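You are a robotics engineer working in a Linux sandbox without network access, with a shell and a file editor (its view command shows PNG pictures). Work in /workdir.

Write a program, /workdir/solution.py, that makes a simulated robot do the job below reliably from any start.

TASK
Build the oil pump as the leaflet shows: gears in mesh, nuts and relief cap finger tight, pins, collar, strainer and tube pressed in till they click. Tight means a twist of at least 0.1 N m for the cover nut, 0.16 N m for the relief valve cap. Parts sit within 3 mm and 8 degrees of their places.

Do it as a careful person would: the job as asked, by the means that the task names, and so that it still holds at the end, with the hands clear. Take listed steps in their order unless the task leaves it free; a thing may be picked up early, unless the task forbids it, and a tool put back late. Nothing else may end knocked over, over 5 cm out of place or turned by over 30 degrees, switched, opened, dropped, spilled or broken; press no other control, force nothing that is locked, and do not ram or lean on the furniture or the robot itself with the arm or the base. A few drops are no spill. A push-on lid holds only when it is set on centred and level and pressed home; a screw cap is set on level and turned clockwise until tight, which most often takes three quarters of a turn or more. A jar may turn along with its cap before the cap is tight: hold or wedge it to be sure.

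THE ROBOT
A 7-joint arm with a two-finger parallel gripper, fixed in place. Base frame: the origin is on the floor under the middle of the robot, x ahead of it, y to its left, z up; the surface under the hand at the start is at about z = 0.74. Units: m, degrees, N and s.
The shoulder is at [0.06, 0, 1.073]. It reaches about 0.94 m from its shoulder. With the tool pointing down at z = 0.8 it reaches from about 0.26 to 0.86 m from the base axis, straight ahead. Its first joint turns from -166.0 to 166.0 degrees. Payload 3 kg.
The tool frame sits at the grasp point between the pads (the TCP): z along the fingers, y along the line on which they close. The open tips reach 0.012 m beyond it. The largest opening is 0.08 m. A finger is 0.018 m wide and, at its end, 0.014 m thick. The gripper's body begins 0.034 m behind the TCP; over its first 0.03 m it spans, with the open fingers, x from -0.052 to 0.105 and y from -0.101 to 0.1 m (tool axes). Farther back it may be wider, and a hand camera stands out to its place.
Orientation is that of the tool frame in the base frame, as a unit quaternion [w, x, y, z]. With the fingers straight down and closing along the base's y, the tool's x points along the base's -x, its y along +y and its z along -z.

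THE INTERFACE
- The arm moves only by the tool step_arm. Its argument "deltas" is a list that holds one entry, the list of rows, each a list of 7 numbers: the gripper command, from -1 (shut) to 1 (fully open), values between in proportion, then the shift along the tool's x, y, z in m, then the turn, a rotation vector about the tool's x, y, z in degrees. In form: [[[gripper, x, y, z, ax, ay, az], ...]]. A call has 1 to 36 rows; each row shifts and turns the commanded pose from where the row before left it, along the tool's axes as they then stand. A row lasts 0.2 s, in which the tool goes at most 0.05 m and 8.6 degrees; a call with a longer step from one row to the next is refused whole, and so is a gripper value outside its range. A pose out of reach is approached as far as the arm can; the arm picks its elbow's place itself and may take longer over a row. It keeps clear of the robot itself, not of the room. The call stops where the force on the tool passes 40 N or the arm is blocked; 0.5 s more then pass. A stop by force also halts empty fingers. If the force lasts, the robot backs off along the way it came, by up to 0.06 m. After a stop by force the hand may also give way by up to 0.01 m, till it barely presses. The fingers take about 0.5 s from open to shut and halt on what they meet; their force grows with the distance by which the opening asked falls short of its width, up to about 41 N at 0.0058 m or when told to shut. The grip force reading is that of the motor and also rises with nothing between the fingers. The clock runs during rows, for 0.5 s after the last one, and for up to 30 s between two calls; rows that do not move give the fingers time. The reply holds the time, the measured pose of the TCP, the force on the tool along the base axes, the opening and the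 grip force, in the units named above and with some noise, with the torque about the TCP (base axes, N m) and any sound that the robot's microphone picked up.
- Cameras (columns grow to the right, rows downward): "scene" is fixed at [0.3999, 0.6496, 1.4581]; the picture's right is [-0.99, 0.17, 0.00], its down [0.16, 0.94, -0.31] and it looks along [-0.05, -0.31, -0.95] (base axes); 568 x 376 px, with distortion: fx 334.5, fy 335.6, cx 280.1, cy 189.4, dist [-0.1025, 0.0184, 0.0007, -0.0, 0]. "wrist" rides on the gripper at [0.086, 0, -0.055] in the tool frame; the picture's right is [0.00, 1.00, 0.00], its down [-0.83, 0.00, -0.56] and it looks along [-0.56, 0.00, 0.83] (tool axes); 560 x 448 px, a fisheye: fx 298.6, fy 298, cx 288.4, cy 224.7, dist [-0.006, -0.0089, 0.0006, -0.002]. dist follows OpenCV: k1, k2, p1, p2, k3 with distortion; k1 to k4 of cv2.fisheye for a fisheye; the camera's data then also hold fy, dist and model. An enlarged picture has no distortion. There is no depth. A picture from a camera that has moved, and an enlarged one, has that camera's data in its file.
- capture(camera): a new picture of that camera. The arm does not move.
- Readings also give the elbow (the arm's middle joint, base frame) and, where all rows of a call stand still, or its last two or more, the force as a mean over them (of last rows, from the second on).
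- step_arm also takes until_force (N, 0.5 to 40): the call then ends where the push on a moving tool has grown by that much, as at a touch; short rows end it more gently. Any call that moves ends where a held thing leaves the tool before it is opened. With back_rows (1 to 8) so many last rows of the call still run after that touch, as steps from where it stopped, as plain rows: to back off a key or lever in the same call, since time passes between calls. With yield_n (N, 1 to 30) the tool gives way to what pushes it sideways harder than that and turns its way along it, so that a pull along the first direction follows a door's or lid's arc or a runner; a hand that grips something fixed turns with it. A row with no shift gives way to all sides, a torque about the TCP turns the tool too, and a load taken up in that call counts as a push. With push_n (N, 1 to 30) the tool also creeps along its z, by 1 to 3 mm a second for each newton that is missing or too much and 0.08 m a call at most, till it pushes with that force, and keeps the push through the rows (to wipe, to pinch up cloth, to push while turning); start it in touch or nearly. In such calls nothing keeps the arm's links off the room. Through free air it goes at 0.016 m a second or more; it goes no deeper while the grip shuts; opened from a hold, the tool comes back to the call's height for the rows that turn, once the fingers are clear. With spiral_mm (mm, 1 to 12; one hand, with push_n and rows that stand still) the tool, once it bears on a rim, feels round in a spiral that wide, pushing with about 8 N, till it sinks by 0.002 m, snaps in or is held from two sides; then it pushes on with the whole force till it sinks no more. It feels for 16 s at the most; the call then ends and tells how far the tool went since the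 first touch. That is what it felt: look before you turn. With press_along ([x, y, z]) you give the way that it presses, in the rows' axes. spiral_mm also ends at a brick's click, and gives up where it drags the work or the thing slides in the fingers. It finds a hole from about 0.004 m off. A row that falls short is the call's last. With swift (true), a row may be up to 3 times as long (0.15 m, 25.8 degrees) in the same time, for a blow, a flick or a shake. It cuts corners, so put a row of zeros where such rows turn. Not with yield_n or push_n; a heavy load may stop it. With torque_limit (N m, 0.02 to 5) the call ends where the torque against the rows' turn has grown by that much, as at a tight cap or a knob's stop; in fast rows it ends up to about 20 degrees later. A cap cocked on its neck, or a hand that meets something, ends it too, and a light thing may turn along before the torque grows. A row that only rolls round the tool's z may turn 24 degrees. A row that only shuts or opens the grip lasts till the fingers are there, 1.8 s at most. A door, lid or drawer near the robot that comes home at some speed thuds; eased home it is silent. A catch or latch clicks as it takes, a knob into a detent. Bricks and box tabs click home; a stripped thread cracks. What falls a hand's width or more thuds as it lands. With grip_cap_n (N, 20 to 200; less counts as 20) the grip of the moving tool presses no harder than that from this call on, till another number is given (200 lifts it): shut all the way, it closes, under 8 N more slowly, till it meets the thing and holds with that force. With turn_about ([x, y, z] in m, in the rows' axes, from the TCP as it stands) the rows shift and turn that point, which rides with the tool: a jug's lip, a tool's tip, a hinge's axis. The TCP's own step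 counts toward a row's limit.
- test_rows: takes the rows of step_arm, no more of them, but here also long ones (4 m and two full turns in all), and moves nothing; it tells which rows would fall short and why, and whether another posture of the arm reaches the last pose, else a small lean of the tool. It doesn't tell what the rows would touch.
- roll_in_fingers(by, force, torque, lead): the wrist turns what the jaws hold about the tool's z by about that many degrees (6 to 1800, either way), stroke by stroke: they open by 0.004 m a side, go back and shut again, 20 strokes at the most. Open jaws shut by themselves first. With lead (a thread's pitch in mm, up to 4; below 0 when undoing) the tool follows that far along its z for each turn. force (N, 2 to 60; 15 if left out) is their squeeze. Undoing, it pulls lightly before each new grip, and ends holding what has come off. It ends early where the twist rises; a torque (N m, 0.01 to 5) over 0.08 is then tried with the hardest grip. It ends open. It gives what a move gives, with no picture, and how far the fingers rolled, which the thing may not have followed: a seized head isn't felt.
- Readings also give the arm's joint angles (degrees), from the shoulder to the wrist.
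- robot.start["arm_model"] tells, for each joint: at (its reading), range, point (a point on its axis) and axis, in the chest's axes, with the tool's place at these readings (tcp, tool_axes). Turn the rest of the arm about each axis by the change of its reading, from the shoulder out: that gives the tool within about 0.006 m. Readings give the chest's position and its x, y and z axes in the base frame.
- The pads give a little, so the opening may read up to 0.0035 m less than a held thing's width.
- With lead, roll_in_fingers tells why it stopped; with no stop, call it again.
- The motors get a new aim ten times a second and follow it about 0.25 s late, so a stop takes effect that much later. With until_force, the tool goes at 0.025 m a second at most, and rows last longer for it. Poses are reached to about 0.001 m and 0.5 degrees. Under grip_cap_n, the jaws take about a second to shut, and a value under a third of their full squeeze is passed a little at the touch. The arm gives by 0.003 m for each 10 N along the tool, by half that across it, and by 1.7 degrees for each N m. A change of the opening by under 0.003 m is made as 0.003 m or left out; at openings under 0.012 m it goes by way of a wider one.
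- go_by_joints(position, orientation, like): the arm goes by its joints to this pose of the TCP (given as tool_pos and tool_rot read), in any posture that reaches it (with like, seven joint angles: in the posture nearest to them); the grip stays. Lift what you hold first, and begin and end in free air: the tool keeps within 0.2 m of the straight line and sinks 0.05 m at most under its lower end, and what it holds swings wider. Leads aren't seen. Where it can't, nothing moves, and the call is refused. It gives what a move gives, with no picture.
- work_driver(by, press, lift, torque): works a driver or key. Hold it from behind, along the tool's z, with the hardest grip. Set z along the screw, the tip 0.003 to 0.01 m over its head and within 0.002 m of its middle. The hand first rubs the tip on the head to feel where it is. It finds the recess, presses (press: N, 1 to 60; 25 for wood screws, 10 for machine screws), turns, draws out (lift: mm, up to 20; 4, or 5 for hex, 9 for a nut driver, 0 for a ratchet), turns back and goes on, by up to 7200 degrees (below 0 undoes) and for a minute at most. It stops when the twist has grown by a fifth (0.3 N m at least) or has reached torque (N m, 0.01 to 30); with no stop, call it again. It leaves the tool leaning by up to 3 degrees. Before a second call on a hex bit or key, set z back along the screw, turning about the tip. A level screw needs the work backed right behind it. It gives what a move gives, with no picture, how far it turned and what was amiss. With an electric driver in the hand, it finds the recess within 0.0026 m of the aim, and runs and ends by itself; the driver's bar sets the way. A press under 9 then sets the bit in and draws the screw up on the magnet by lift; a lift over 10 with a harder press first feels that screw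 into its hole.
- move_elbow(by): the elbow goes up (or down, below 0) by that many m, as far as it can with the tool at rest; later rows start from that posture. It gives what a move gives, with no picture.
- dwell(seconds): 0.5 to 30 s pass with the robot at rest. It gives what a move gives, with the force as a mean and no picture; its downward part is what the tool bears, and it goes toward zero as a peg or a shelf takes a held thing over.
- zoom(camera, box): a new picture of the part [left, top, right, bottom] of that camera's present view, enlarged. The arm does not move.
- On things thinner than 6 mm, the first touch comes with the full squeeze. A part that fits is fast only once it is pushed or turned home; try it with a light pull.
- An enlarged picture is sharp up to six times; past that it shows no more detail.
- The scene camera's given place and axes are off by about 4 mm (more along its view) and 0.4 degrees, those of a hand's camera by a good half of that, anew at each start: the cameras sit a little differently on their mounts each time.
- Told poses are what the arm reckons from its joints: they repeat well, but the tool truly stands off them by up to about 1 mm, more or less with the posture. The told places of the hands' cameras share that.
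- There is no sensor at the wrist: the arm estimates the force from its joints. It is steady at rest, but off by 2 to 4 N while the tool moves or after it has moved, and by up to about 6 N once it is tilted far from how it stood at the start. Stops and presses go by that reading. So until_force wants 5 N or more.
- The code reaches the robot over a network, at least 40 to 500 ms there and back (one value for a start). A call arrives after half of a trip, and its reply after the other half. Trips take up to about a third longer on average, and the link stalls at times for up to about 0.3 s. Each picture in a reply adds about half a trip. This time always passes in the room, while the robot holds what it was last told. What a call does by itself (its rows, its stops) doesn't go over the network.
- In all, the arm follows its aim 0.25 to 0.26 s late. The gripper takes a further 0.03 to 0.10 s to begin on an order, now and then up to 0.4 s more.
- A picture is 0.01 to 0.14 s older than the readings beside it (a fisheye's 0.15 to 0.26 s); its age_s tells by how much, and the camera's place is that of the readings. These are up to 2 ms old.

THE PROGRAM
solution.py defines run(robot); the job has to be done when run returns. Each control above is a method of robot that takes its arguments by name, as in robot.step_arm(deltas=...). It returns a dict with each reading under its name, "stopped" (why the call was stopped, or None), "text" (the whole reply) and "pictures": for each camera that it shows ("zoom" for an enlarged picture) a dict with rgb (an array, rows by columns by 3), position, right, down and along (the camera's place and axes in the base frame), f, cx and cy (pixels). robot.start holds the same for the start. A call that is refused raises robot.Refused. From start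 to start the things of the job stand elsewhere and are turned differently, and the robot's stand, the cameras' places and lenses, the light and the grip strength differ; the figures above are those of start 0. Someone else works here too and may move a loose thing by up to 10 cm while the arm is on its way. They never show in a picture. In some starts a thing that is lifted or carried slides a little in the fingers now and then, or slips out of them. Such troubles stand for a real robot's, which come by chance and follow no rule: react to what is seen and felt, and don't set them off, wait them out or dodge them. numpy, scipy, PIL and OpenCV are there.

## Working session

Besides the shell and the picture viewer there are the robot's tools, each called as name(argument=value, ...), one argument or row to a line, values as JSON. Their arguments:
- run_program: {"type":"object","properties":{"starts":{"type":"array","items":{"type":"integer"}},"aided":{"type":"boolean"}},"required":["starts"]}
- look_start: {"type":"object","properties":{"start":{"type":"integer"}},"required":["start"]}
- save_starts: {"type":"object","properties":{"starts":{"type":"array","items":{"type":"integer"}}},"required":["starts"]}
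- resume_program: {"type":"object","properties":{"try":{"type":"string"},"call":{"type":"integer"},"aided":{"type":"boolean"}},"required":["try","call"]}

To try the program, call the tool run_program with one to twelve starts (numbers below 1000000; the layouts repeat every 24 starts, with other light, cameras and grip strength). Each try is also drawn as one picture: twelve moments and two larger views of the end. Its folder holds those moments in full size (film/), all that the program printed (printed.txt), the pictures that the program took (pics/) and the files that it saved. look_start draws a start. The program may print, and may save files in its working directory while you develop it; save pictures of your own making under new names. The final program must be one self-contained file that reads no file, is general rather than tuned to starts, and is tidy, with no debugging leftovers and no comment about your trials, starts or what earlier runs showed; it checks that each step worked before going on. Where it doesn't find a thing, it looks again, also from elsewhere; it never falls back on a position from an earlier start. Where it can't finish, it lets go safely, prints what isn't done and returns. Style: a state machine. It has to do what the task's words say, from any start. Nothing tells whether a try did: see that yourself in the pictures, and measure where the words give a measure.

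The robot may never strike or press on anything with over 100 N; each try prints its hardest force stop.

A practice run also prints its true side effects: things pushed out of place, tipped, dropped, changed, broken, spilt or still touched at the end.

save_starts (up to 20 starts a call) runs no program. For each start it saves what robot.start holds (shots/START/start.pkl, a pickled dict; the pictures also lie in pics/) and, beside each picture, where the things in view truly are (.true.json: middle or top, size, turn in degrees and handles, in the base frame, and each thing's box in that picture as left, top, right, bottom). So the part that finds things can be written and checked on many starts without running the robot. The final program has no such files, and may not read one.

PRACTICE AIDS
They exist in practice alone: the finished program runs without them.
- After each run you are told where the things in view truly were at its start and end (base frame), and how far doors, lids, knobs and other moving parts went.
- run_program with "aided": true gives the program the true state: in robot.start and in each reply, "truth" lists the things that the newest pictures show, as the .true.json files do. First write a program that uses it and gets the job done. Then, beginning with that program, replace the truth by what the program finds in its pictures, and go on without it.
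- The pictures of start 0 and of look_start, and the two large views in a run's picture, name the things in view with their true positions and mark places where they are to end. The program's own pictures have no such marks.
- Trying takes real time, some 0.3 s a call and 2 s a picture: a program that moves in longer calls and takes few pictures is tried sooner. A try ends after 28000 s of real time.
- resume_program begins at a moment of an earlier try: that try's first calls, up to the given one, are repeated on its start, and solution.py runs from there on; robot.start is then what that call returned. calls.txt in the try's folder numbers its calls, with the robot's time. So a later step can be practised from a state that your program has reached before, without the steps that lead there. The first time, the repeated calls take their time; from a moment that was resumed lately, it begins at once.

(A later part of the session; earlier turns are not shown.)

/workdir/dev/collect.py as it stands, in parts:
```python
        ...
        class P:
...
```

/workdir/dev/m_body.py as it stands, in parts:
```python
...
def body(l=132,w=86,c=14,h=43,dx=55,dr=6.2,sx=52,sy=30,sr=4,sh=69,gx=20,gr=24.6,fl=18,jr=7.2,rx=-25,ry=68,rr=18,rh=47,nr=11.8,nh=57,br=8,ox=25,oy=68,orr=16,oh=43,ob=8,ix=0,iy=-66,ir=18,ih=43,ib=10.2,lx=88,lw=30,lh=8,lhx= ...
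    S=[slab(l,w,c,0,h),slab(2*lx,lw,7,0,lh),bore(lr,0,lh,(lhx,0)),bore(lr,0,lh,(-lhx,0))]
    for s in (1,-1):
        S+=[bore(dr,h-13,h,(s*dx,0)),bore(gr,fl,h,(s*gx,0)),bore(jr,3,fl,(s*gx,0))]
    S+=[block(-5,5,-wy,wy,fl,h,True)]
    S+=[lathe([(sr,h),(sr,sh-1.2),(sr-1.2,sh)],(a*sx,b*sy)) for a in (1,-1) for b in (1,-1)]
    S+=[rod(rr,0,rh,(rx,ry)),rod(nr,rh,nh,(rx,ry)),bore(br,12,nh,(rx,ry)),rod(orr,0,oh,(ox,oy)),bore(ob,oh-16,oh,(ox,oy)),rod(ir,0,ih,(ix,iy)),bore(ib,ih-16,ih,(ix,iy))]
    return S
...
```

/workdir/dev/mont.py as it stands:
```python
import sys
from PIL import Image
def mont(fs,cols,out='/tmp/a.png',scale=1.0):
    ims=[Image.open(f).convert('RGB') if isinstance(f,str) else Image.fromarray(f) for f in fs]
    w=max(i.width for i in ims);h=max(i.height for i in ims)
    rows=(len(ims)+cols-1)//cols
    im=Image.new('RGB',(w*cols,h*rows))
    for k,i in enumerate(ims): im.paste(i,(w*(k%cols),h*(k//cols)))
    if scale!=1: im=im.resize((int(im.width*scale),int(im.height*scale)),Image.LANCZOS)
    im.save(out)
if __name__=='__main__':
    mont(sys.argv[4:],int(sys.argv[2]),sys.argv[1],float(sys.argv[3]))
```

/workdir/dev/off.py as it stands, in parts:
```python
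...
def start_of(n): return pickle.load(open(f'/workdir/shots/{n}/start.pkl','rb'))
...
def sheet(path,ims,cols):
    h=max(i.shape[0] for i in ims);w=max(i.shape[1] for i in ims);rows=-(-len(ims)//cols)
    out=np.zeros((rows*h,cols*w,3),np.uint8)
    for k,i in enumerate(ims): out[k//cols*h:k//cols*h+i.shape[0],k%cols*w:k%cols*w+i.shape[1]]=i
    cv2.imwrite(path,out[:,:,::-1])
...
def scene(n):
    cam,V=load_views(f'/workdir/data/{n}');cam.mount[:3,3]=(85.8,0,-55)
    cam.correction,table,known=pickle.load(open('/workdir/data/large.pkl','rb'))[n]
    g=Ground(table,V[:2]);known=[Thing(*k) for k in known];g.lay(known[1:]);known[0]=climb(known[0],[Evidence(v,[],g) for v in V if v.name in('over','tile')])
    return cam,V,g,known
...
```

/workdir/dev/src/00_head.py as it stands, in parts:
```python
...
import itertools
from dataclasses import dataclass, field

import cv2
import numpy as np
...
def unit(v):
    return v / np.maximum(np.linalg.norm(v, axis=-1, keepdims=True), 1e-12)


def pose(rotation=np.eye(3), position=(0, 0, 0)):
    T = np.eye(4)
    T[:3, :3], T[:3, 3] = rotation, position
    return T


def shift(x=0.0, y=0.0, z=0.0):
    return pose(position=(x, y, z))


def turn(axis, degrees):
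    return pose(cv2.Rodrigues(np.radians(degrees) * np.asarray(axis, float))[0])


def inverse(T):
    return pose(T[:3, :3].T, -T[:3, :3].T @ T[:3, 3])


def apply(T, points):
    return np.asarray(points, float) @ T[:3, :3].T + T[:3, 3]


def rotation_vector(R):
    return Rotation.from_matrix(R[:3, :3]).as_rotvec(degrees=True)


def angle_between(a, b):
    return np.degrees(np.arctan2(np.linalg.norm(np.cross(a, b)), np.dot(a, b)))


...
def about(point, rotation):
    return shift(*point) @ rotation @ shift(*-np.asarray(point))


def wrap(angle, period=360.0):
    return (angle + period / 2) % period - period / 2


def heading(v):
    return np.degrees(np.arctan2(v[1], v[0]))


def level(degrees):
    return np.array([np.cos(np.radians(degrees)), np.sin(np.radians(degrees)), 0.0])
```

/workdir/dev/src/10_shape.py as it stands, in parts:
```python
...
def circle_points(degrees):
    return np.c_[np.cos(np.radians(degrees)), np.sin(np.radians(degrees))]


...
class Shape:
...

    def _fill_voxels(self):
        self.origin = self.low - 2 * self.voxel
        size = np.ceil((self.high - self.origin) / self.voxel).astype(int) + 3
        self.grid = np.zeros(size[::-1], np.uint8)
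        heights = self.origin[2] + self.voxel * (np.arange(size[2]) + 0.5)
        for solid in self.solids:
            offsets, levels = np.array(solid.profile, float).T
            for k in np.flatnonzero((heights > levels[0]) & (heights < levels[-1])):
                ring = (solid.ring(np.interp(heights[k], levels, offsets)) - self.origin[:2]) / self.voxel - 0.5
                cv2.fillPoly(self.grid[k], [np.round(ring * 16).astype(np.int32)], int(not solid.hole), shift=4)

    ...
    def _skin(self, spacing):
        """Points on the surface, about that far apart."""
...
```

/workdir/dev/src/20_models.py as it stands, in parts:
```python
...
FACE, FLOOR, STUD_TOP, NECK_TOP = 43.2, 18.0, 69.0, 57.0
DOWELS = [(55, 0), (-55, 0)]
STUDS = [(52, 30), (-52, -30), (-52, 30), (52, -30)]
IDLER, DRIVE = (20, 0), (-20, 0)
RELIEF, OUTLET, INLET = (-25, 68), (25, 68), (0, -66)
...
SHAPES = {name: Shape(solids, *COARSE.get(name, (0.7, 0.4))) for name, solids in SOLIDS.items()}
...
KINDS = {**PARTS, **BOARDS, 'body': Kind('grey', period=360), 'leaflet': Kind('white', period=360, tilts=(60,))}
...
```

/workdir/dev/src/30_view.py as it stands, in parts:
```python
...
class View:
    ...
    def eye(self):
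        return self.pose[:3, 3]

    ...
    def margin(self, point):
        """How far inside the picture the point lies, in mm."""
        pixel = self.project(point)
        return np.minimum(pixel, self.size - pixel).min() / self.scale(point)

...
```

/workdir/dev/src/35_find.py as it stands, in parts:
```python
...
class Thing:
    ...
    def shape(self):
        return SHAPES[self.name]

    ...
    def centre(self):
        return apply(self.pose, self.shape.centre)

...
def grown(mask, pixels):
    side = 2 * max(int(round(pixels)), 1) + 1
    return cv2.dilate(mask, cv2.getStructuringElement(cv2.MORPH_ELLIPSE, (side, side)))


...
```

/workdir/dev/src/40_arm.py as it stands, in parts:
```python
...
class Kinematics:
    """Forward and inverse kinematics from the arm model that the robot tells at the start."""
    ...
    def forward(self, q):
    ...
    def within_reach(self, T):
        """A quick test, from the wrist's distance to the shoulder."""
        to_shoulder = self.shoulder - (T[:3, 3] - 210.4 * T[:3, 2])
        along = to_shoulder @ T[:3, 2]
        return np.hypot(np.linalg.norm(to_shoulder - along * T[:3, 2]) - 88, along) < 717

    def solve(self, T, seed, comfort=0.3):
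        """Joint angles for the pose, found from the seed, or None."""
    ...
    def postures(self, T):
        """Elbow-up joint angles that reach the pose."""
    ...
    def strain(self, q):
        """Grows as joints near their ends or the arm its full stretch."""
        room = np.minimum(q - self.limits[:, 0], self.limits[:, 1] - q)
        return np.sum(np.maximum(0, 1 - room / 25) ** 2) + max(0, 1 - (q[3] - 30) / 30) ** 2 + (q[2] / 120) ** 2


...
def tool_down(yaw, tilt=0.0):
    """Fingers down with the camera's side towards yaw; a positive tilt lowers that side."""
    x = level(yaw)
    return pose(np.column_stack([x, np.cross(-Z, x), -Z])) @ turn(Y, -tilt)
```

View /workdir/start0/pics/000_scene.png

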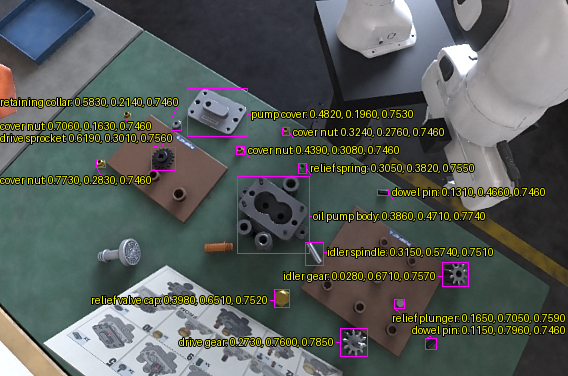

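```bash
cd /workdir && cat > /tmp/m.py <<'E'
exec(open('/workdir/dev/off.py').read())
for n in range(12):
    L=json.load(open(f'/workdir/data/{n}/log.json'));A=[];b=[];rot=[]
    for e in L:
        w,x,y,z=e['tool_rot'];R=Rotation.from_quat([x,y,z,w]).as_matrix()
        A.append(np.c_[R,np.eye(3)]);b.append(1000*(np.array(e['pic']['position'])-e['tool_pos']))
        C=np.column_stack([e['pic'][k] for k in ('right','down','along')]);rot.append(rotation_vector(R.T@C@np.array(e['mount'])[:3,:3].T))
    A=np.vstack(A);b=np.concatenate(b);s=np.linalg.lstsq(A,b,rcond=None)[0]
    print(n,s,'res',np.std(A@s-b).round(2),np.abs(A@s-b).max().round(2),'first',np.array(L[0]['mount'])[:3,3],'rot',np.mean(rot,0),np.std(rot,0))
s=start_of(0);print(s.keys());print(s['arm_model'])
E
python3 /tmp/m.py; ls runs/009_start5; head -20 runs/009_start5/calls.txt; cat shots/0/pics/000_scene.true.json | head -c 1500
```

```text
0 [ 85.56  -0.04 -54.28  -0.17   0.58   0.64] res 0.17 0.51 first [ 85.83   0.47 -54.95] rot [ 0.01  0.   -0.02] [0.04 0.06 0.05]
1 [ 85.68  -0.03 -54.64   0.81   0.03   0.31] res 0.18 0.41 first [ 84.96   0.   -55.06] rot [-0.03 -0.06 -0.02] [0.06 0.06 0.03]
2 [ 85.7    0.03 -54.49   0.46   0.72   0.46] res 0.15 0.34 first [ 85.36   1.02 -54.77] rot [0.05 0.02 0.01] [0.07 0.06 0.05]
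3 [ 85.62  -0.07 -54.67   0.56   0.37   0.21] res 0.17 0.34 first [ 84.93   0.25 -54.81] rot [ 0.01  0.01 -0.01] [0.05 0.06 0.04]
4 [ 85.54   0.05 -54.54  -0.72  -0.25   0.43] res 0.17 0.5 first [ 86.1   -0.05 -54.66] rot [-0.02 -0.01  0.01] [0.07 0.04 0.05]
5 [ 85.65   0.02 -54.44  -0.64   0.64   0.6 ] res 0.2 0.53 first [ 86.25   0.86 -55.21] rot [ 0.05 -0.01 -0.  ] [0.07 0.07 0.04]
6 [ 85.7   -0.03 -54.88   0.64   0.4    0.08] res 0.17 0.51 first [ 84.91   0.65 -54.99] rot [ 0.01 -0.01 -0.01] [0.04 0.04 0.04]
7 [ 85.6   -0.01 -54.45  -0.78  -0.41   0.57] res 0.15 0.47 first [ 86.51  -0.24 -54.78] rot [ 0.01 -0.    0.02] [0.05 0.04 0.04]
8 [ 85.73   0.04 -54.87  -0.17  -0.77   0.11] res 0.15 0.37 first [ 85.69  -0.83 -55.01] rot [ 0.06  0.03 -0.02] [0.07 0.09 0.03]
9 [ 85.62   0.   -54.56   0.52  -0.24   0.42] res 0.17 0.52 first [ 85.22  -0.12 -54.97] rot [0.01 0.01 0.  ] [0.04 0.04 0.05]
10 [ 85.54  -0.01 -54.41   0.31  -0.72   0.64] res 0.16 0.4 first [ 85.    -0.41 -54.9 ] rot [-0.01  0.03 -0.  ] [0.05 0.07 0.05]
11 [ 85.68   0.02 -54.8   -0.76  -0.48   0.24] res 0.15 0.36 first [ 86.34  -0.79 -55.14] rot [ 0.03 -0.01 -0.  ] [0.05 0.06 0.04]
dict_keys(['stopped', 'text', 'time_s', 'tool_pos', 'tool_rot', 'ft_force', 'ft_torque', 'opening', 'grip_force', 'joint angles', 'elbow', 'chest position', 'chest axes', 'pictures', 'arm_model'])
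{'at': [77.7, -5.16, 3.85, 132.33, 0.47, 52.84, 81.25], 'range': [[-164.0, 164.0], [-99.0, 99.0], [-164.0, 164.0], [6.0, 174.0], [-164.0, 164.0], [-33.0, 179.0], [-209.0, 119.0]], 'point': [[0.06, 0.0, 0.0], [0.06, 0.0, 0.0], [0.0539, -0.0277, 0.3147], [0.066, 0.0535, 0.3221], [0.1194, 0.4053, 0.1558], [0.1194, 0.4053, 0.1558], [0.1327, 0.4922, 0.0487]], 'axis': [[0.0, 0.0, 1.0], [-0.977, 0.2131, 0.0], [-0.0191, -0.0878, 0.996], [-0.9891, 0.1473, -0.006], [0.121, 0.7875, -0.6044], [-0.9883, 0.1523, 0.0006], [-0.0006, -0.0004, -1.0]], 'slides': [False, False, False, False, False, False, False], 'tcp': [0.1327, 0.4922, -0.0513], 'tool_axes': [[-1.0, 0.0001, 0.0006], [0.0001, 1.0, -0.0004], [-0.0006, -0.0004, -1.0]]}
calls.txt
film
film.png
log.json
out.txt
pics
printed.txt
solution.py
v_body_18.png
v_body_19.png
v_body_20.png
v_body_21.png
v_fingers_22.png
v_fingers_23.png
v_over_00.png
v_over_01.png
v_tile_02.png
v_tile_03.png
v_tile_04.png
v_tile_05.png
v_tile_06.png
v_tile_07.png
v_tile_08.png
v_tile_09.png
v_tile_10.png
v_tile_11.png
v_tile_12.png
v_tile_13.png
v_tile_14.png
v_tile_15.png
v_tile_16.png
v_tile_17.png
1 1.0 s step_arm
2 2.8 s go_by_joints
3 4.0 s dwell
4 4.2 s zoom
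5 5.8 s go_by_joints
6 7.0 s dwell
7 7.2 s zoom
8 9.3 s go_by_joints
9 10.5 s dwell
10 10.8 s zoom
11 12.5 s go_by_joints
12 13.7 s dwell
13 14.0 s zoom
14 15.9 s go_by_joints
15 17.1 s dwell
16 17.3 s zoom
17 19.8 s go_by_joints
18 21.1 s dwell
19 21.3 s zoom
20 24.2 s go_by_joints
{"time_s": 0.0, "things": [{"name": "oil pump body", "centre": [0.386, 0.471, 0.774], "size": [0.176, 0.17, 0.069], "yaw": -45.0, "tilt": 0, "foot_top_z": [0.74, 0.809], "box": [237, 176, 309, 253]}, {"name": "idler gear", "centre": [0.028, 0.671, 0.757], "size": [0.048, 0.046, 0.025], "yaw": -136.0, "tilt": 14, "foot_top_z": [0.74, 0.775], "box": [442, 262, 468, 286]}, {"name": "drive gear", "centre": [0.273, 0.76, 0.785], "size": [0.048, 0.046, 0.09], "yaw": 156.0, "tilt": 0, "foot_top_z": [0.74, 0.83], "box": [340, 328, 367, 356]}, {"name": "pump cover", "centre": [0.482, 0.196, 0.753], "size": [0.132, 0.086, 0.026], "yaw": 143.0, "tilt": 0, "foot_top_z": [0.74, 0.766], "box": [187, 88, 247, 136]}, {"name": "relief plunger", "centre": [0.165, 0.705, 0.759], "size": [0.016, 0.016, 0.022], "yaw": 20.0, "tilt": 0, "foot_top_z": [0.748, 0.77], "box": [394, 299, 404, 308]}, {"name": "relief spring", "centre": [0.305, 0.382, 0.755], "size": [0.014, 0.014, 0.03], "yaw": 8.0, "tilt": 0, "foot_top_z": [0.74, 0.77], "box": [298, 163, 306, 173]}, {"name": "drive sprocket", "centre": [0.619, 0.301, 0.756], "size": [0.053, 0.053, 0.017], "yaw": 72.0, "tilt": 0, "foot_top_z": [0.748, 0.765], "box": [151, 147, 175, 170]}, {"name": "idler spindle", "centre": [0.315, 0.574, 0.751], "size": [0.014, 0.014, 0.05], "yaw": -9.0, "tilt": 101, "foot_top_z": [0.738, 0.765], "box": [305, 242, 323, 265]}, {"name": "dowel pin", "centre": [0.115, 0.796, 0.746], "size": [0.012, 0.012, 0.022], "yaw": -6
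```

```bash
cd /workdir && cat > dev/src/45_space.py <<'E'

# ---------------------------------------------------------------- free space

def box_points(x0, x1, y0, y1, z0, z1, spacing):
    """Points on the faces of a box."""
    ticks = [np.linspace(a, b, int(np.ceil((b - a) / spacing)) + 1) for a, b in ((x0, x1), (y0, y1), (z0, z1))]
    grid = np.stack(np.meshgrid(*ticks), -1).reshape(-1, 3)
    return grid[np.any((grid == grid.min(0)) | (grid == grid.max(0)), axis=1)]


def tube_points(radius, z0, z1, spacing):
    ring = radius * circle_points(np.arange(0, 360, np.degrees(spacing / radius)))
    return np.vstack([np.c_[ring, np.full(len(ring), z)] for z in np.arange(z0, z1 + 1, spacing)])


PAD_MIDDLE = 2.8  # along the tool's z
FINGER = np.vstack([box_points(-9, 9, 0, 14.5, -6.2, 12, 3), box_points(-10, 10, 9, 22, -14, -6, 3.4),
                    box_points(-11, 11, 11, 28, -36, -14, 4.4)])
HAND = np.vstack([box_points(-23, 23, -101, 101, -60, -35, 9), box_points(-32, 32, -101, 101, -104, -60, 11),
                  box_points(-53, -26, -16, 16, -90, -48, 9), box_points(32, 92, -15, 15, -85, -60, 10),
                  apply(shift(88, 0, -58) @ turn(Y, -34), box_points(-14, 14, -15, 15, -14, 14, 10)),
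                  tube_points(46, -160, -100, 12), tube_points(58, -260, -164, 16)])
BALL = unit(np.array([d for d in itertools.product((-1, 0, 1), (-1, 0, 1), (-1, 0)) if any(d)], float))
TIGHT, WIDE, LOOSE = 2, 8, 25  # sideways gaps to keep: for fingers, for the hand, and on the way


def finger_points(opening):
    one = FINGER + [0, opening / 2, 0]
    return np.vstack([one, one * [1, -1, 1]])


class Space:
    """Height maps of the bench with all that is on it, widened by each of the gaps."""

    def __init__(self, ground, kinematics):
        self.ground, self.kinematics = ground, kinematics
        self.corner = ground.outline.min(0) - 200
        self.bare = np.full(np.ceil(np.ptp(ground.outline, axis=0) + 400).astype(int)[::-1], 150, np.uint8)
        middle = ground.outline.mean(0)
        known = ground.outline + 70 * unit(ground.outline - middle)
        front = np.argsort(np.linalg.norm(known, axis=1))[:2]
        across = unit(known[front].mean(0) - middle)
        known = cv2.convexHull(np.vstack([known, known[front] + 900 * across]).astype(np.float32))
        cv2.fillConvexPoly(self.bare, np.round(known - self.corner).astype(np.int32), 0)
        self.patches, self.things, self.maps = {}, None, {}

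    def _patch(self, thing):
        """Corner and heights of the part of each map that the thing covers."""
        points = apply(thing.pose, thing.shape.fine_skin) - [*self.corner, self.ground.table]
        cells = np.round(points[:, :2]).astype(int)
        low = cells.min(0) - LOOSE - 4
        heights = np.zeros((cells.max(0) - low + LOOSE + 5)[::-1], np.uint8)
        np.maximum.at(heights, tuple((cells - low).T[::-1]), np.clip(np.ceil(points[:, 2]), 0, 255).astype(np.uint8))
        heights = cv2.morphologyEx(heights, cv2.MORPH_CLOSE, np.ones((5, 5), np.uint8))
        return low, {gap: grown(heights, gap) for gap in (TIGHT, WIDE, LOOSE)}

    def fill(self, things):
        """Draws the maps with these things in them."""
        if things == self.things:
            return
        self.things = list(things)
        self.maps = {gap: self.bare.copy() for gap in (TIGHT, WIDE, LOOSE)}
        for thing in things:
            key = (thing.name, thing.pose.round(1).tobytes())
            if key not in self.patches:
                self.patches[key] = self._patch(thing)
            low, patches = self.patches[key]
            for gap, patch in patches.items():
                x0, y0 = np.maximum(low, 0)
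                part = self.maps[gap][y0:max(low[1] + patch.shape[0], 0), x0:max(low[0] + patch.shape[1], 0)]
                np.maximum(part, patch[y0 - low[1]:, x0 - low[0]:][:part.shape[0], :part.shape[1]], out=part)

    def top(self, points, gap):
        cells = np.clip((points[..., :2] - self.corner + 0.5).astype(int), 0, np.array(self.bare.shape[::-1]) - 1)
        return self.ground.table + self.maps[gap][cells[..., 1], cells[..., 0]]

    def depth(self, points, gap):
        """How far the points would have to rise to be clear; below 0 if they are."""
        return float(np.max(self.top(points, gap) - points[:, 2]))

    def rise(self, tool, *openings):
        """How far the hand would have to rise from that pose to work there with these openings."""
        fingers = apply(tool, np.vstack([finger_points(opening) for opening in openings]))
        return max(self.depth(fingers, TIGHT) + 1, self.depth(apply(tool, HAND), WIDE) + 3)

    def link_depth(self, joints):
        _, points, axes = self.kinematics.forward(joints)
        elbow, wrist = points[3], points[4]
        centres = [elbow + s * (wrist - elbow) for s in (0, 0.25, 0.5, 0.75, 1)]
        centres += [centre + side * axes[5] for centre in centres[3:] for side in (-65, 65)]
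        return self.depth((np.array(centres)[:, None] + 58 * BALL).reshape(-1, 3), LOOSE) + 8

    def travel_rise(self, tool, opening, load):
        """How far the hand, with the load's points (tool frame), would have to rise to be free to travel."""
        points = np.vstack([finger_points(opening)[::7], HAND[::3], load])
        return self.depth(apply(tool, points), LOOSE) + 25
E
cat > dev/src/50_plan.py <<'E'

# ---------------------------------------------------------------- planning

@dataclass
class Grip:
    """A way to hold a part, in its frame: the pads' height on its axis, its width there, the tool's tilts and yaws."""
    height: float
    width: float
    tilts: tuple
    yaws: tuple = ()    # any, if none are given
    give: float = 2.0   # how far the hand may stay above that place
    fits: bool = True   # whether the part can be fitted in this grip, or only set down anew


UPRIGHT, ABOVE = (0,), (0, -12, 12, -24, 24)
BESIDE, AROUND = (-72, -65, -80, -90), (-50, -65, -80, -95, -125, -155)
FLATS = tuple(range(30, 360, 60))


def turning_grip(height, width):
    return Grip(height, width, AROUND, give=8, fits=False)


GRIPS = {
    'pin': [Grip(20, 11.8, ABOVE), Grip(18, 11.8, BESIDE, give=7.5), turning_grip(14, 11.8)],
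    'spindle': [Grip(47, 14, ABOVE), Grip(40, 14, BESIDE, give=7, fits=False), turning_grip(30, 14)],
    'idler gear': [Grip(23, 45.8, ABOVE, tuple(range(0, 360, 36))), turning_grip(12.5, 47)],
    'drive gear': [Grip(58, 14, ABOVE), Grip(50, 14, BESIDE, give=5, fits=False)],
    'cover': [Grip(23, 27.9, ABOVE, (0, 180))],
    'nut': [Grip(12, 13, UPRIGHT, FLATS), Grip(12, 13, ABOVE[1:], FLATS, 3, False), turning_grip(8, 15)],
    'plunger': [Grip(21, 16, ABOVE), turning_grip(13, 16)],
    'spring': [Grip(26, 13.8, ABOVE), turning_grip(19, 13.8)],
    'cap': [Grip(15, 30, UPRIGHT, FLATS, 4), Grip(15, 30, ABOVE[1:], FLATS, 4, False), turning_grip(12, 33)],
    'sprocket': [Grip(16.5, 26.4, ABOVE[:3]), Grip(3, 53, AROUND, give=8, fits=False)],
    'collar': [Grip(11.5, 22, ABOVE, give=3), turning_grip(6, 22)],
    'tube': [Grip(56, 20, ABOVE), Grip(40, 18, BESIDE, give=5)],
    'strainer': [Grip(79, 56, ABOVE[:3]), Grip(38, 20, BESIDE, give=3), Grip(36, 20, AROUND[3:], fits=False)],
}


@dataclass
class Stance:
    """A pose of the tool with joint angles that reach it."""
    tool: np.ndarray
    joints: np.ndarray
    cost: float
    note: object = None


@dataclass
class Hold:
    """A part in the fingers: its pose in the tool's frame, and the opening that clears it."""
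    name: str
    pose: np.ndarray
    grip: Grip
    clear: float

    @property
    def load(self):
        return apply(self.pose, SHAPES[self.name].hull[::5])


def raised(T, height):
    return shift(z=height) @ T


def grip_poses(thing):
    """Each grip on the thing that comes from above: the grip, the thing's pose as it counts there, the tool's."""
    flips = [np.eye(4), about(thing.shape.centre, turn(X, 180))][:1 + KINDS[thing.name].reversible]
    for T in (thing.pose @ flip for flip in flips):
        lean, uphill = angle_between(T[:3, 2], Z), heading(T[2])
        turns = range(0, 360, 15) if min(lean, 180 - lean) < 20 else [0, 180, 12, -12, 168, 192]
        for grip in GRIPS[thing.name]:
            if grip.tilts[0] < -30 and (lean < 30 or lean > 135 and len(flips) > 1):
                continue
            for yaw, tilt in itertools.product(grip.yaws or [uphill + t for t in turns], grip.tilts):
                tool = T @ shift(z=grip.height) @ tool_down(yaw, tilt) @ shift(z=-PAD_MIDDLE)
                if tool[2, 2] < -0.7 and abs(tool[2, 1]) < 0.35:
                    yield grip, T, tool


class Planner:
    """Chooses grips, places and ways that keep the robot clear of all it knows of."""

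    def __init__(self, space):
        self.space, self.kinematics = space, space.kinematics

    def stances(self, options, near, most=16):
        """Stances, the cheapest first, for the best of the options (cost, tool, note) that the arm reaches."""
        found = []
        options = sorted((o for o in options if self.kinematics.within_reach(o[1])), key=lambda option: option[0])
        for tried, (cost, tool, note) in enumerate(options):
            if tried >= (most if found else 5 * most):
                break
            for q in self.kinematics.postures(tool):
                if self.space.link_depth(q) < 0 and self.kinematics.solve(raised(tool, 90), q, 0) is not None:
                    effort = self.kinematics.strain(q) + np.abs(q - near).max() / 250
                    found.append(Stance(tool, q, cost + effort, note))
        return sorted(found, key=lambda stance: stance.cost)

    def picks(self, thing, near, fitting):
        """Stances for taking the thing, each with its hold: those to fit it from, or those to set it down anew."""
        options = []
        for grip, T, tool in grip_poses(thing):
            if fitting and not grip.fits:
                continue
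            for clear, penalty in ((14, 0), (9, 0.3), (5, 1.0)):
                opening = min(grip.width + clear, 80)
                rise = max(self.space.rise(tool, grip.width, opening), 0)
                if rise <= grip.give:
                    tool = raised(tool, rise)
                    tilt = angle_between(tool[:3, 2], -Z)
                    crowded = self.space.depth(apply(tool, finger_points(opening)), WIDE) > 0
                    cost = penalty + 0.3 * crowded + rise / 15 + tilt / 60 + 3 * abs(tool[2, 1])
                    options.append((cost, tool, Hold(thing.name, inverse(tool) @ T, grip, opening)))
                    break
        return self.stances(options, near, 24)

    def places(self, hold, goals, near, spare=0.0):
        """Stances for bringing the held part to one of the goals (cost, pose), or to within spare mm above it."""
        options = []
        for cost, goal in goals:
            tool = goal @ inverse(hold.pose)
            if self.kinematics.within_reach(tool):
                rise = max(self.space.rise(tool, hold.grip.width, hold.grip.width + 7), 0)
                if rise <= spare:
                    options.append((cost + rise / 12, raised(tool, rise), rise))
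        return self.stances(options, near, 12)

    def free_spots(self, around, radius):
        """Bare places on the mat that the arm reaches with ease, the nearest first."""
        ground = self.space.ground
        ticks = np.arange(-450, 451, 30)
        spots = np.array([[*(around[:2] + offset), ground.table] for offset in itertools.product(ticks, ticks)])
        reach = np.linalg.norm((spots - self.kinematics.shoulder)[:, :2], axis=1)
        spots = spots[(ground.margin(spots) > 60) & (reach > 420) & (reach < 720)]
        rim = np.array([r * level(angle) for r in (radius / 2, radius) for angle in range(0, 360, 30)])
        spots = spots[(self.space.top(spots[:, None] + rim, LOOSE) == ground.table).all(1)]
        return spots[np.argsort(np.linalg.norm(spots - around, axis=1))]

    def set_downs(self, hold, around, near, lean):
        """Stances for setting the held part down on a free spot, with its axis leaning that much."""
        side = unit(np.cross(hold.pose[:3, 2], -Z)) if abs(hold.pose[2, 2]) < 0.999 else Y
        attitude = turn(inverse(hold.pose)[:3, :3] @ side, -lean)
        attitude = raised(attitude, 0.3 - apply(attitude, SHAPES[hold.name].hull)[:, 2].min())
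        spots = self.free_spots(around, SHAPES[hold.name].radius + 10)
        for some in (spots[:12:3], spots[12:60:6], spots[60::12]):
            goals = [(np.linalg.norm(spot - around) / 400, shift(*spot) @ turn(Z, yaw) @ attitude)
                     for spot in some for yaw in range(0, 360, 30)]
            stances = self.places(hold, goals, near, 1.0)
            if stances:
                return stances
        return []

    def way(self, start, end, opening, load):
        """Joint angles to pass on a clear way by the joints, each leg close to a straight line; or None."""
        count = int(np.abs(end - start).max() // 24 + 1) * 6
        path = start + np.linspace(0, 1, count + 1)[:, None] * (end - start)
        tools = [self.kinematics.forward(q)[0] for q in path]
        if any(self.space.travel_rise(tool, opening, load) > 8 for tool in tools):
            return None
        if any(self.space.link_depth(q) > 0 for q in path[::2]):
            return None
        places = np.array([tool[:3, 3] for tool in tools])
        for legs in (1, 2, 3, 6):
            ends = np.arange(legs + 1) * count // legs
            if all(straight_enough(places[a:b + 1]) for a, b in zip(ends, ends[1:])):
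                return path[ends[1:]]
        return None


def straight_enough(places):
    chord = places[0] + np.linspace(0, 1, len(places))[:, None] * (places[-1] - places[0])
    return np.linalg.norm(places - chord, axis=1).max() < 150 and places[:, 2].min() > places[[0, -1], 2].min() - 30
E
python3 - <<'E'
import re
p='/workdir/dev/src/10_shape.py';s=open(p).read()
s=s.replace('''    def _fill_voxels(self):''','''    @cached_property
    def fine_skin(self):
        return self._skin(max(1.0, 1.5 * self.voxel))

    def _fill_voxels(self):''')
open(p,'w').write(s)
p='/workdir/dev/src/00_head.py';s=open(p).read()
s=s.replace("from dataclasses import dataclass, field\n","from dataclasses import dataclass, field\nfrom functools import cached_property\n")
open(p,'w').write(s)
E
cat > dev/t_plan.py <<'E'
exec(open('/workdir/dev/off.py').read())
import os
SEATS=[('pin',DOWELS[0],30,FACE,5),('pin',DOWELS[1],30,FACE,5),('spindle',IDLER,4,FLOOR,6),('idler gear',IDLER,18,FACE,6),('drive gear',DRIVE,8,12,2),('cover',(0,0),FACE,FACE+4,2),
 *[('nut',s,53,56,1) for s in STUDS],('plunger',RELIEF,20,57,6),('spring',RELIEF,35,57,6),('cap',RELIEF,47,50,1),('sprocket',DRIVE,70,78,4),('collar',DRIVE,86,96,6),('tube',OUTLET,27,FACE,6),('strainer',INLET,28,FACE,6)]
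def load(n):
    f=f'/workdir/data/world{n}.pkl'
    if not os.path.exists(f):
        cam,V,g,known=scene(n);pickle.dump((g,known),open(f,'wb'))
    g,known=pickle.load(open(f,'rb'))
    return g,known,[Thing(*p) for p in pickle.load(open(f'/workdir/data/parts{n}.pkl','rb'))]
for n in map(int,sys.argv[1:]):
    g,known,loose=load(n);K=Kinematics(start_of(n));S=Space(g,K);P=Planner(S);body=[k for k in known if k.name=='body'][0];fitted=[];q=K.zero;t0=time.time();out=[]
    for name,at,z,entry,eng in SEATS:
        yaws=[0] if name=='cover' else range(0,360,90) if name=='sprocket' else range(0,360,15)
        goals=[(0,body.pose@shift(*at,z)@turn(Z,y)) for y in yaws];res=None
        for t in [t for t in loose if t.name==name]:
            S.fill(known+fitted+[o for o in loose if o is not t]);picks=P.picks(t,q,True)
            for p in picks[:8]:
                pl=P.places(p.note,goals,p.joints,entry-z-eng)
                if pl and (res is None or p.cost+pl[0].cost<res[0]): res=(p.cost+pl[0].cost,t,p,pl[0],'')
        if res is None:
            for t in [t for t in loose if t.name==name]:
                S.fill(known+fitted+[o for o in loose if o is not t]);picks=P.picks(t,q,False)
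                for lean in (0,10,20):
                  for p in picks[:6]:
                    if res: break
                    pl=P.set_downs(p.note,t.centre,p.joints,lean)
                    if pl: res=(p.cost+pl[0].cost,t,p,pl[0],f'STAGE{lean}')
        if res is None:
            t=[t for t in loose if t.name==name][0];out.append(f'!!{name} NONE picks={len(picks)} lean {angle_between(t.axis,Z):.0f}')
        else:
            c,t,p,pl,how=res
            if how or c>1.6: out.append(f'{name} {how} c{p.cost:.1f}+{pl.cost:.1f} tilt {angle_between(p.tool[:3,2],-Z):.0f}>{angle_between(pl.tool[:3,2],-Z):.0f}')
            q=pl.joints
        loose.remove(t);fitted.append(Thing(name,goals[0][1]))
    r=body.centre-K.shoulder
    print(n,f'{time.time()-t0:.0f}s body r {np.hypot(*r[:2]):.0f} yaw {wrap(heading(body.pose[:3,0])-heading(r)):.0f}:',' | '.join(out),flush=True)
E
(python3 dev/t_plan.py 0 1 2 3 4 5 > /tmp/a.txt 2>&1 & python3 dev/t_plan.py 6 7 8 9 10 11 > /tmp/b.txt 2>&1; wait); cat /tmp/a.txt /tmp/b.txt
```

```text
0 5s body r 573 yaw -100: pin STAGE10 c1.2+1.0 tilt 25>55 | pin  c1.5+1.5 tilt 25>65 | spindle STAGE10 c1.7+1.2 tilt 1>70 | idler gear  c0.6+1.2 tilt 13>0 | plunger  c0.2+2.3 tilt 0>0 | strainer  c1.9+0.4 tilt 16>65
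1 4s body r 641 yaw 74: pin STAGE10 c1.3+0.8 tilt 25>55 | !!pin NONE picks=0 lean 90 | spindle STAGE10 c0.8+1.0 tilt 10>70 | plunger  c0.2+2.3 tilt 0>0 | strainer STAGE0 c0.5+0.4 tilt 4>72
2 5s body r 668 yaw -110: pin STAGE20 c1.1+0.8 tilt 18>52 | pin  c1.3+1.1 tilt 25>65 | spindle STAGE10 c1.0+0.7 tilt 9>70 | !!drive gear NONE picks=0 lean 110 | plunger  c0.6+2.6 tilt 24>24 | !!sprocket NONE picks=0 lean 0
3 4s body r 549 yaw -10: pin  c2.5+1.6 tilt 24>65 | !!pin NONE picks=0 lean 90 | spindle STAGE10 c2.0+1.1 tilt 10>70 | nut STAGE0 c0.9+1.1 tilt 24>24 | plunger  c0.3+2.2 tilt 0>0 | !!sprocket NONE picks=0 lean 0
4 4s body r 549 yaw 155: pin  c1.6+1.2 tilt 25>65 | !!pin NONE picks=0 lean 90 | spindle STAGE10 c0.7+0.3 tilt 10>70 | plunger  c0.1+2.3 tilt 0>0 | tube  c1.6+0.4 tilt 13>80
5 3s body r 639 yaw 48: !!pin NONE picks=9 lean 90 | !!pin NONE picks=9 lean 90 | !!spindle NONE picks=2 lean 90 | idler gear  c0.3+1.3 tilt 5>12 | nut STAGE0 c1.1+0.6 tilt 14>24 | plunger  c0.4+2.6 tilt 12>12 | !!tube NONE picks=0 lean 94
6 5s body r 533 yaw -101: !!pin NONE picks=11 lean 90 | pin  c1.7+1.5 tilt 25>65 | spindle STAGE0 c1.3+0.9 tilt 18>72 | idler gear  c0.7+1.7 tilt 24>24 | nut STAGE0 c1.2+0.1 tilt 24>24 | plunger  c0.2+2.3 tilt 0>0 | !!strainer NONE picks=0 lean 75
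7 4s body r 608 yaw 160: !!pin NONE picks=10 lean 90 | pin  c1.5+0.9 tilt 25>65 | spindle STAGE20 c0.8+0.9 tilt 10>60 | nut STAGE0 c0.4+0.0 tilt 12>12 | plunger  c0.1+2.3 tilt 0>0 | !!tube NONE picks=0 lean 93
8 3s body r 610 yaw 65: !!pin NONE picks=0 lean 90 | !!pin NONE picks=0 lean 93 | !!spindle NONE picks=0 lean 90 | !!idler gear NONE picks=0 lean 0 | plunger  c0.1+2.3 tilt 0>0 | strainer  c1.3+1.2 tilt 16>65
9 4s body r 564 yaw -90: pin  c2.3+1.9 tilt 25>65 | !!pin NONE picks=9 lean 90 | spindle STAGE20 c0.8+1.5 tilt 0>70 | idler gear  c0.8+1.5 tilt 12>12 | nut STAGE0 c0.3+0.5 tilt 0>0 | nut STAGE0 c0.6+0.3 tilt 12>12 | plunger  c0.4+2.2 tilt 0>0 | tube  c0.9+1.0 tilt 13>80
10 4s body r 537 yaw 164: pin STAGE20 c1.9+1.2 tilt 18>52 | pin  c2.1+1.3 tilt 25>65 | spindle STAGE0 c1.3+1.2 tilt 18>72 | idler gear  c0.4+1.5 tilt 12>12 | !!cover NONE picks=0 lean 0 | plunger  c0.3+2.4 tilt 4>0 | cap STAGE0 c0.5+0.5 tilt 12>12
11 4s body r 708 yaw -11: pin STAGE20 c1.3+0.4 tilt 18>52 | !!pin NONE picks=4 lean 75 | !!spindle NONE picks=0 lean 100 | idler gear  c0.5+1.2 tilt 0>0 | nut STAGE0 c0.8+0.8 tilt 24>24 | !!nut NONE picks=0 lean 0 | plunger  c0.3+2.3 tilt 0>0 | tube  c1.5+1.5 tilt 29>65
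```

```bash
cd /workdir && cat > /tmp/d.py <<'E'
import sys;A=sys.argv[1:];sys.argv=sys.argv[:1]
exec(open('/workdir/dev/t_plan.py').read())
ims=[]
for n in map(int,A):
    g,known,loose=load(n);K=Kinematics(start_of(n));S=Space(g,K);P=Planner(S)
    for t in loose:
        S.fill(known+[o for o in loose if o is not t]);picks=P.picks(t,K.zero,False)
        if not picks:
            opts=list(grip_poses(t));fr=[S.depth(apply(T,finger_points(gr.width+5)),TIGHT)+1-gr.give for gr,_,T in opts];hr=[S.depth(apply(T,HAND),WIDE)+3-gr.give for gr,_,T in opts]
            ok=[T for (gr,_,T),a,b in zip(opts,fr,hr) if max(a,b)<=0]
            print(n,t.name,f'r {np.hypot(*(t.centre-K.shoulder)[:2]):.0f} opts {len(opts)} finger {min(fr):.1f} hand {min(hr):.1f} both {np.maximum(fr,hr).min():.1f} free {len(ok)} reach {sum(K.within_reach(T) for T in ok)} ik {sum(bool(K.postures(T)) for T in ok[:20])}')
            S.fill(known+loose);c=(t.centre[:2]-S.corner).astype(int);im=cv2.getRectSubPix(S.maps[TIGHT],(260,260),tuple(map(float,c)))
            im=cv2.applyColorMap(np.clip(np.sqrt(im)*22,0,255).astype(np.uint8),cv2.COLORMAP_TURBO)[::-1,:,::-1].copy();cv2.putText(im,f'{n} {t.name}',(3,14),0,.5,(255,255,255));ims.append(im)
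sheet('/tmp/s.png',ims,6)
E
python3 /tmp/d.py 0 1 2 3 4 5 6 7 8 9 10 11
```

```text
1 pin r 705 opts 54 finger 2.7 hand -36.2 both 2.7 free 0 reach 0 ik 0
2 drive gear r 802 opts 10 finger -9.2 hand 27.9 both 27.9 free 0 reach 0 ik 0
2 sprocket r 865 opts 72 finger -8.4 hand -39.8 both -8.3 free 34 reach 0 ik 0
3 sprocket r 855 opts 72 finger -8.3 hand -53.3 both -8.3 free 72 reach 0 ik 0
3 pin r 532 opts 54 finger -3.3 hand -2.8 both 1.3 free 0 reach 0 ik 0
4 pin r 782 opts 54 finger -3.3 hand -11.9 both 1.2 free 0 reach 0 ik 0
5 pin r 840 opts 54 finger 4.5 hand -35.3 both 4.5 free 0 reach 0 ik 0
7 tube r 588 opts 12 finger -5.2 hand 0.2 both 0.2 free 0 reach 0 ik 0
8 idler gear r 843 opts 50 finger -14.5 hand -59.5 both -14.5 free 21 reach 0 ik 0
8 pin r 600 opts 54 finger 3.4 hand -24.1 both 3.4 free 0 reach 0 ik 0
8 spindle r 477 opts 54 finger 8.4 hand -14.1 both 10.3 free 0 reach 0 ik 0
10 cover r 493 opts 10 finger -14.8 hand 3.7 both 3.7 free 0 reach 0 ik 0
11 nut r 805 opts 30 finger -3.3 hand -17.2 both -3.2 free 3 reach 1 ik 1
11 spindle r 853 opts 49 finger -9.9 hand -5.5 both -0.8 free 1 reach 0 ik 0
```

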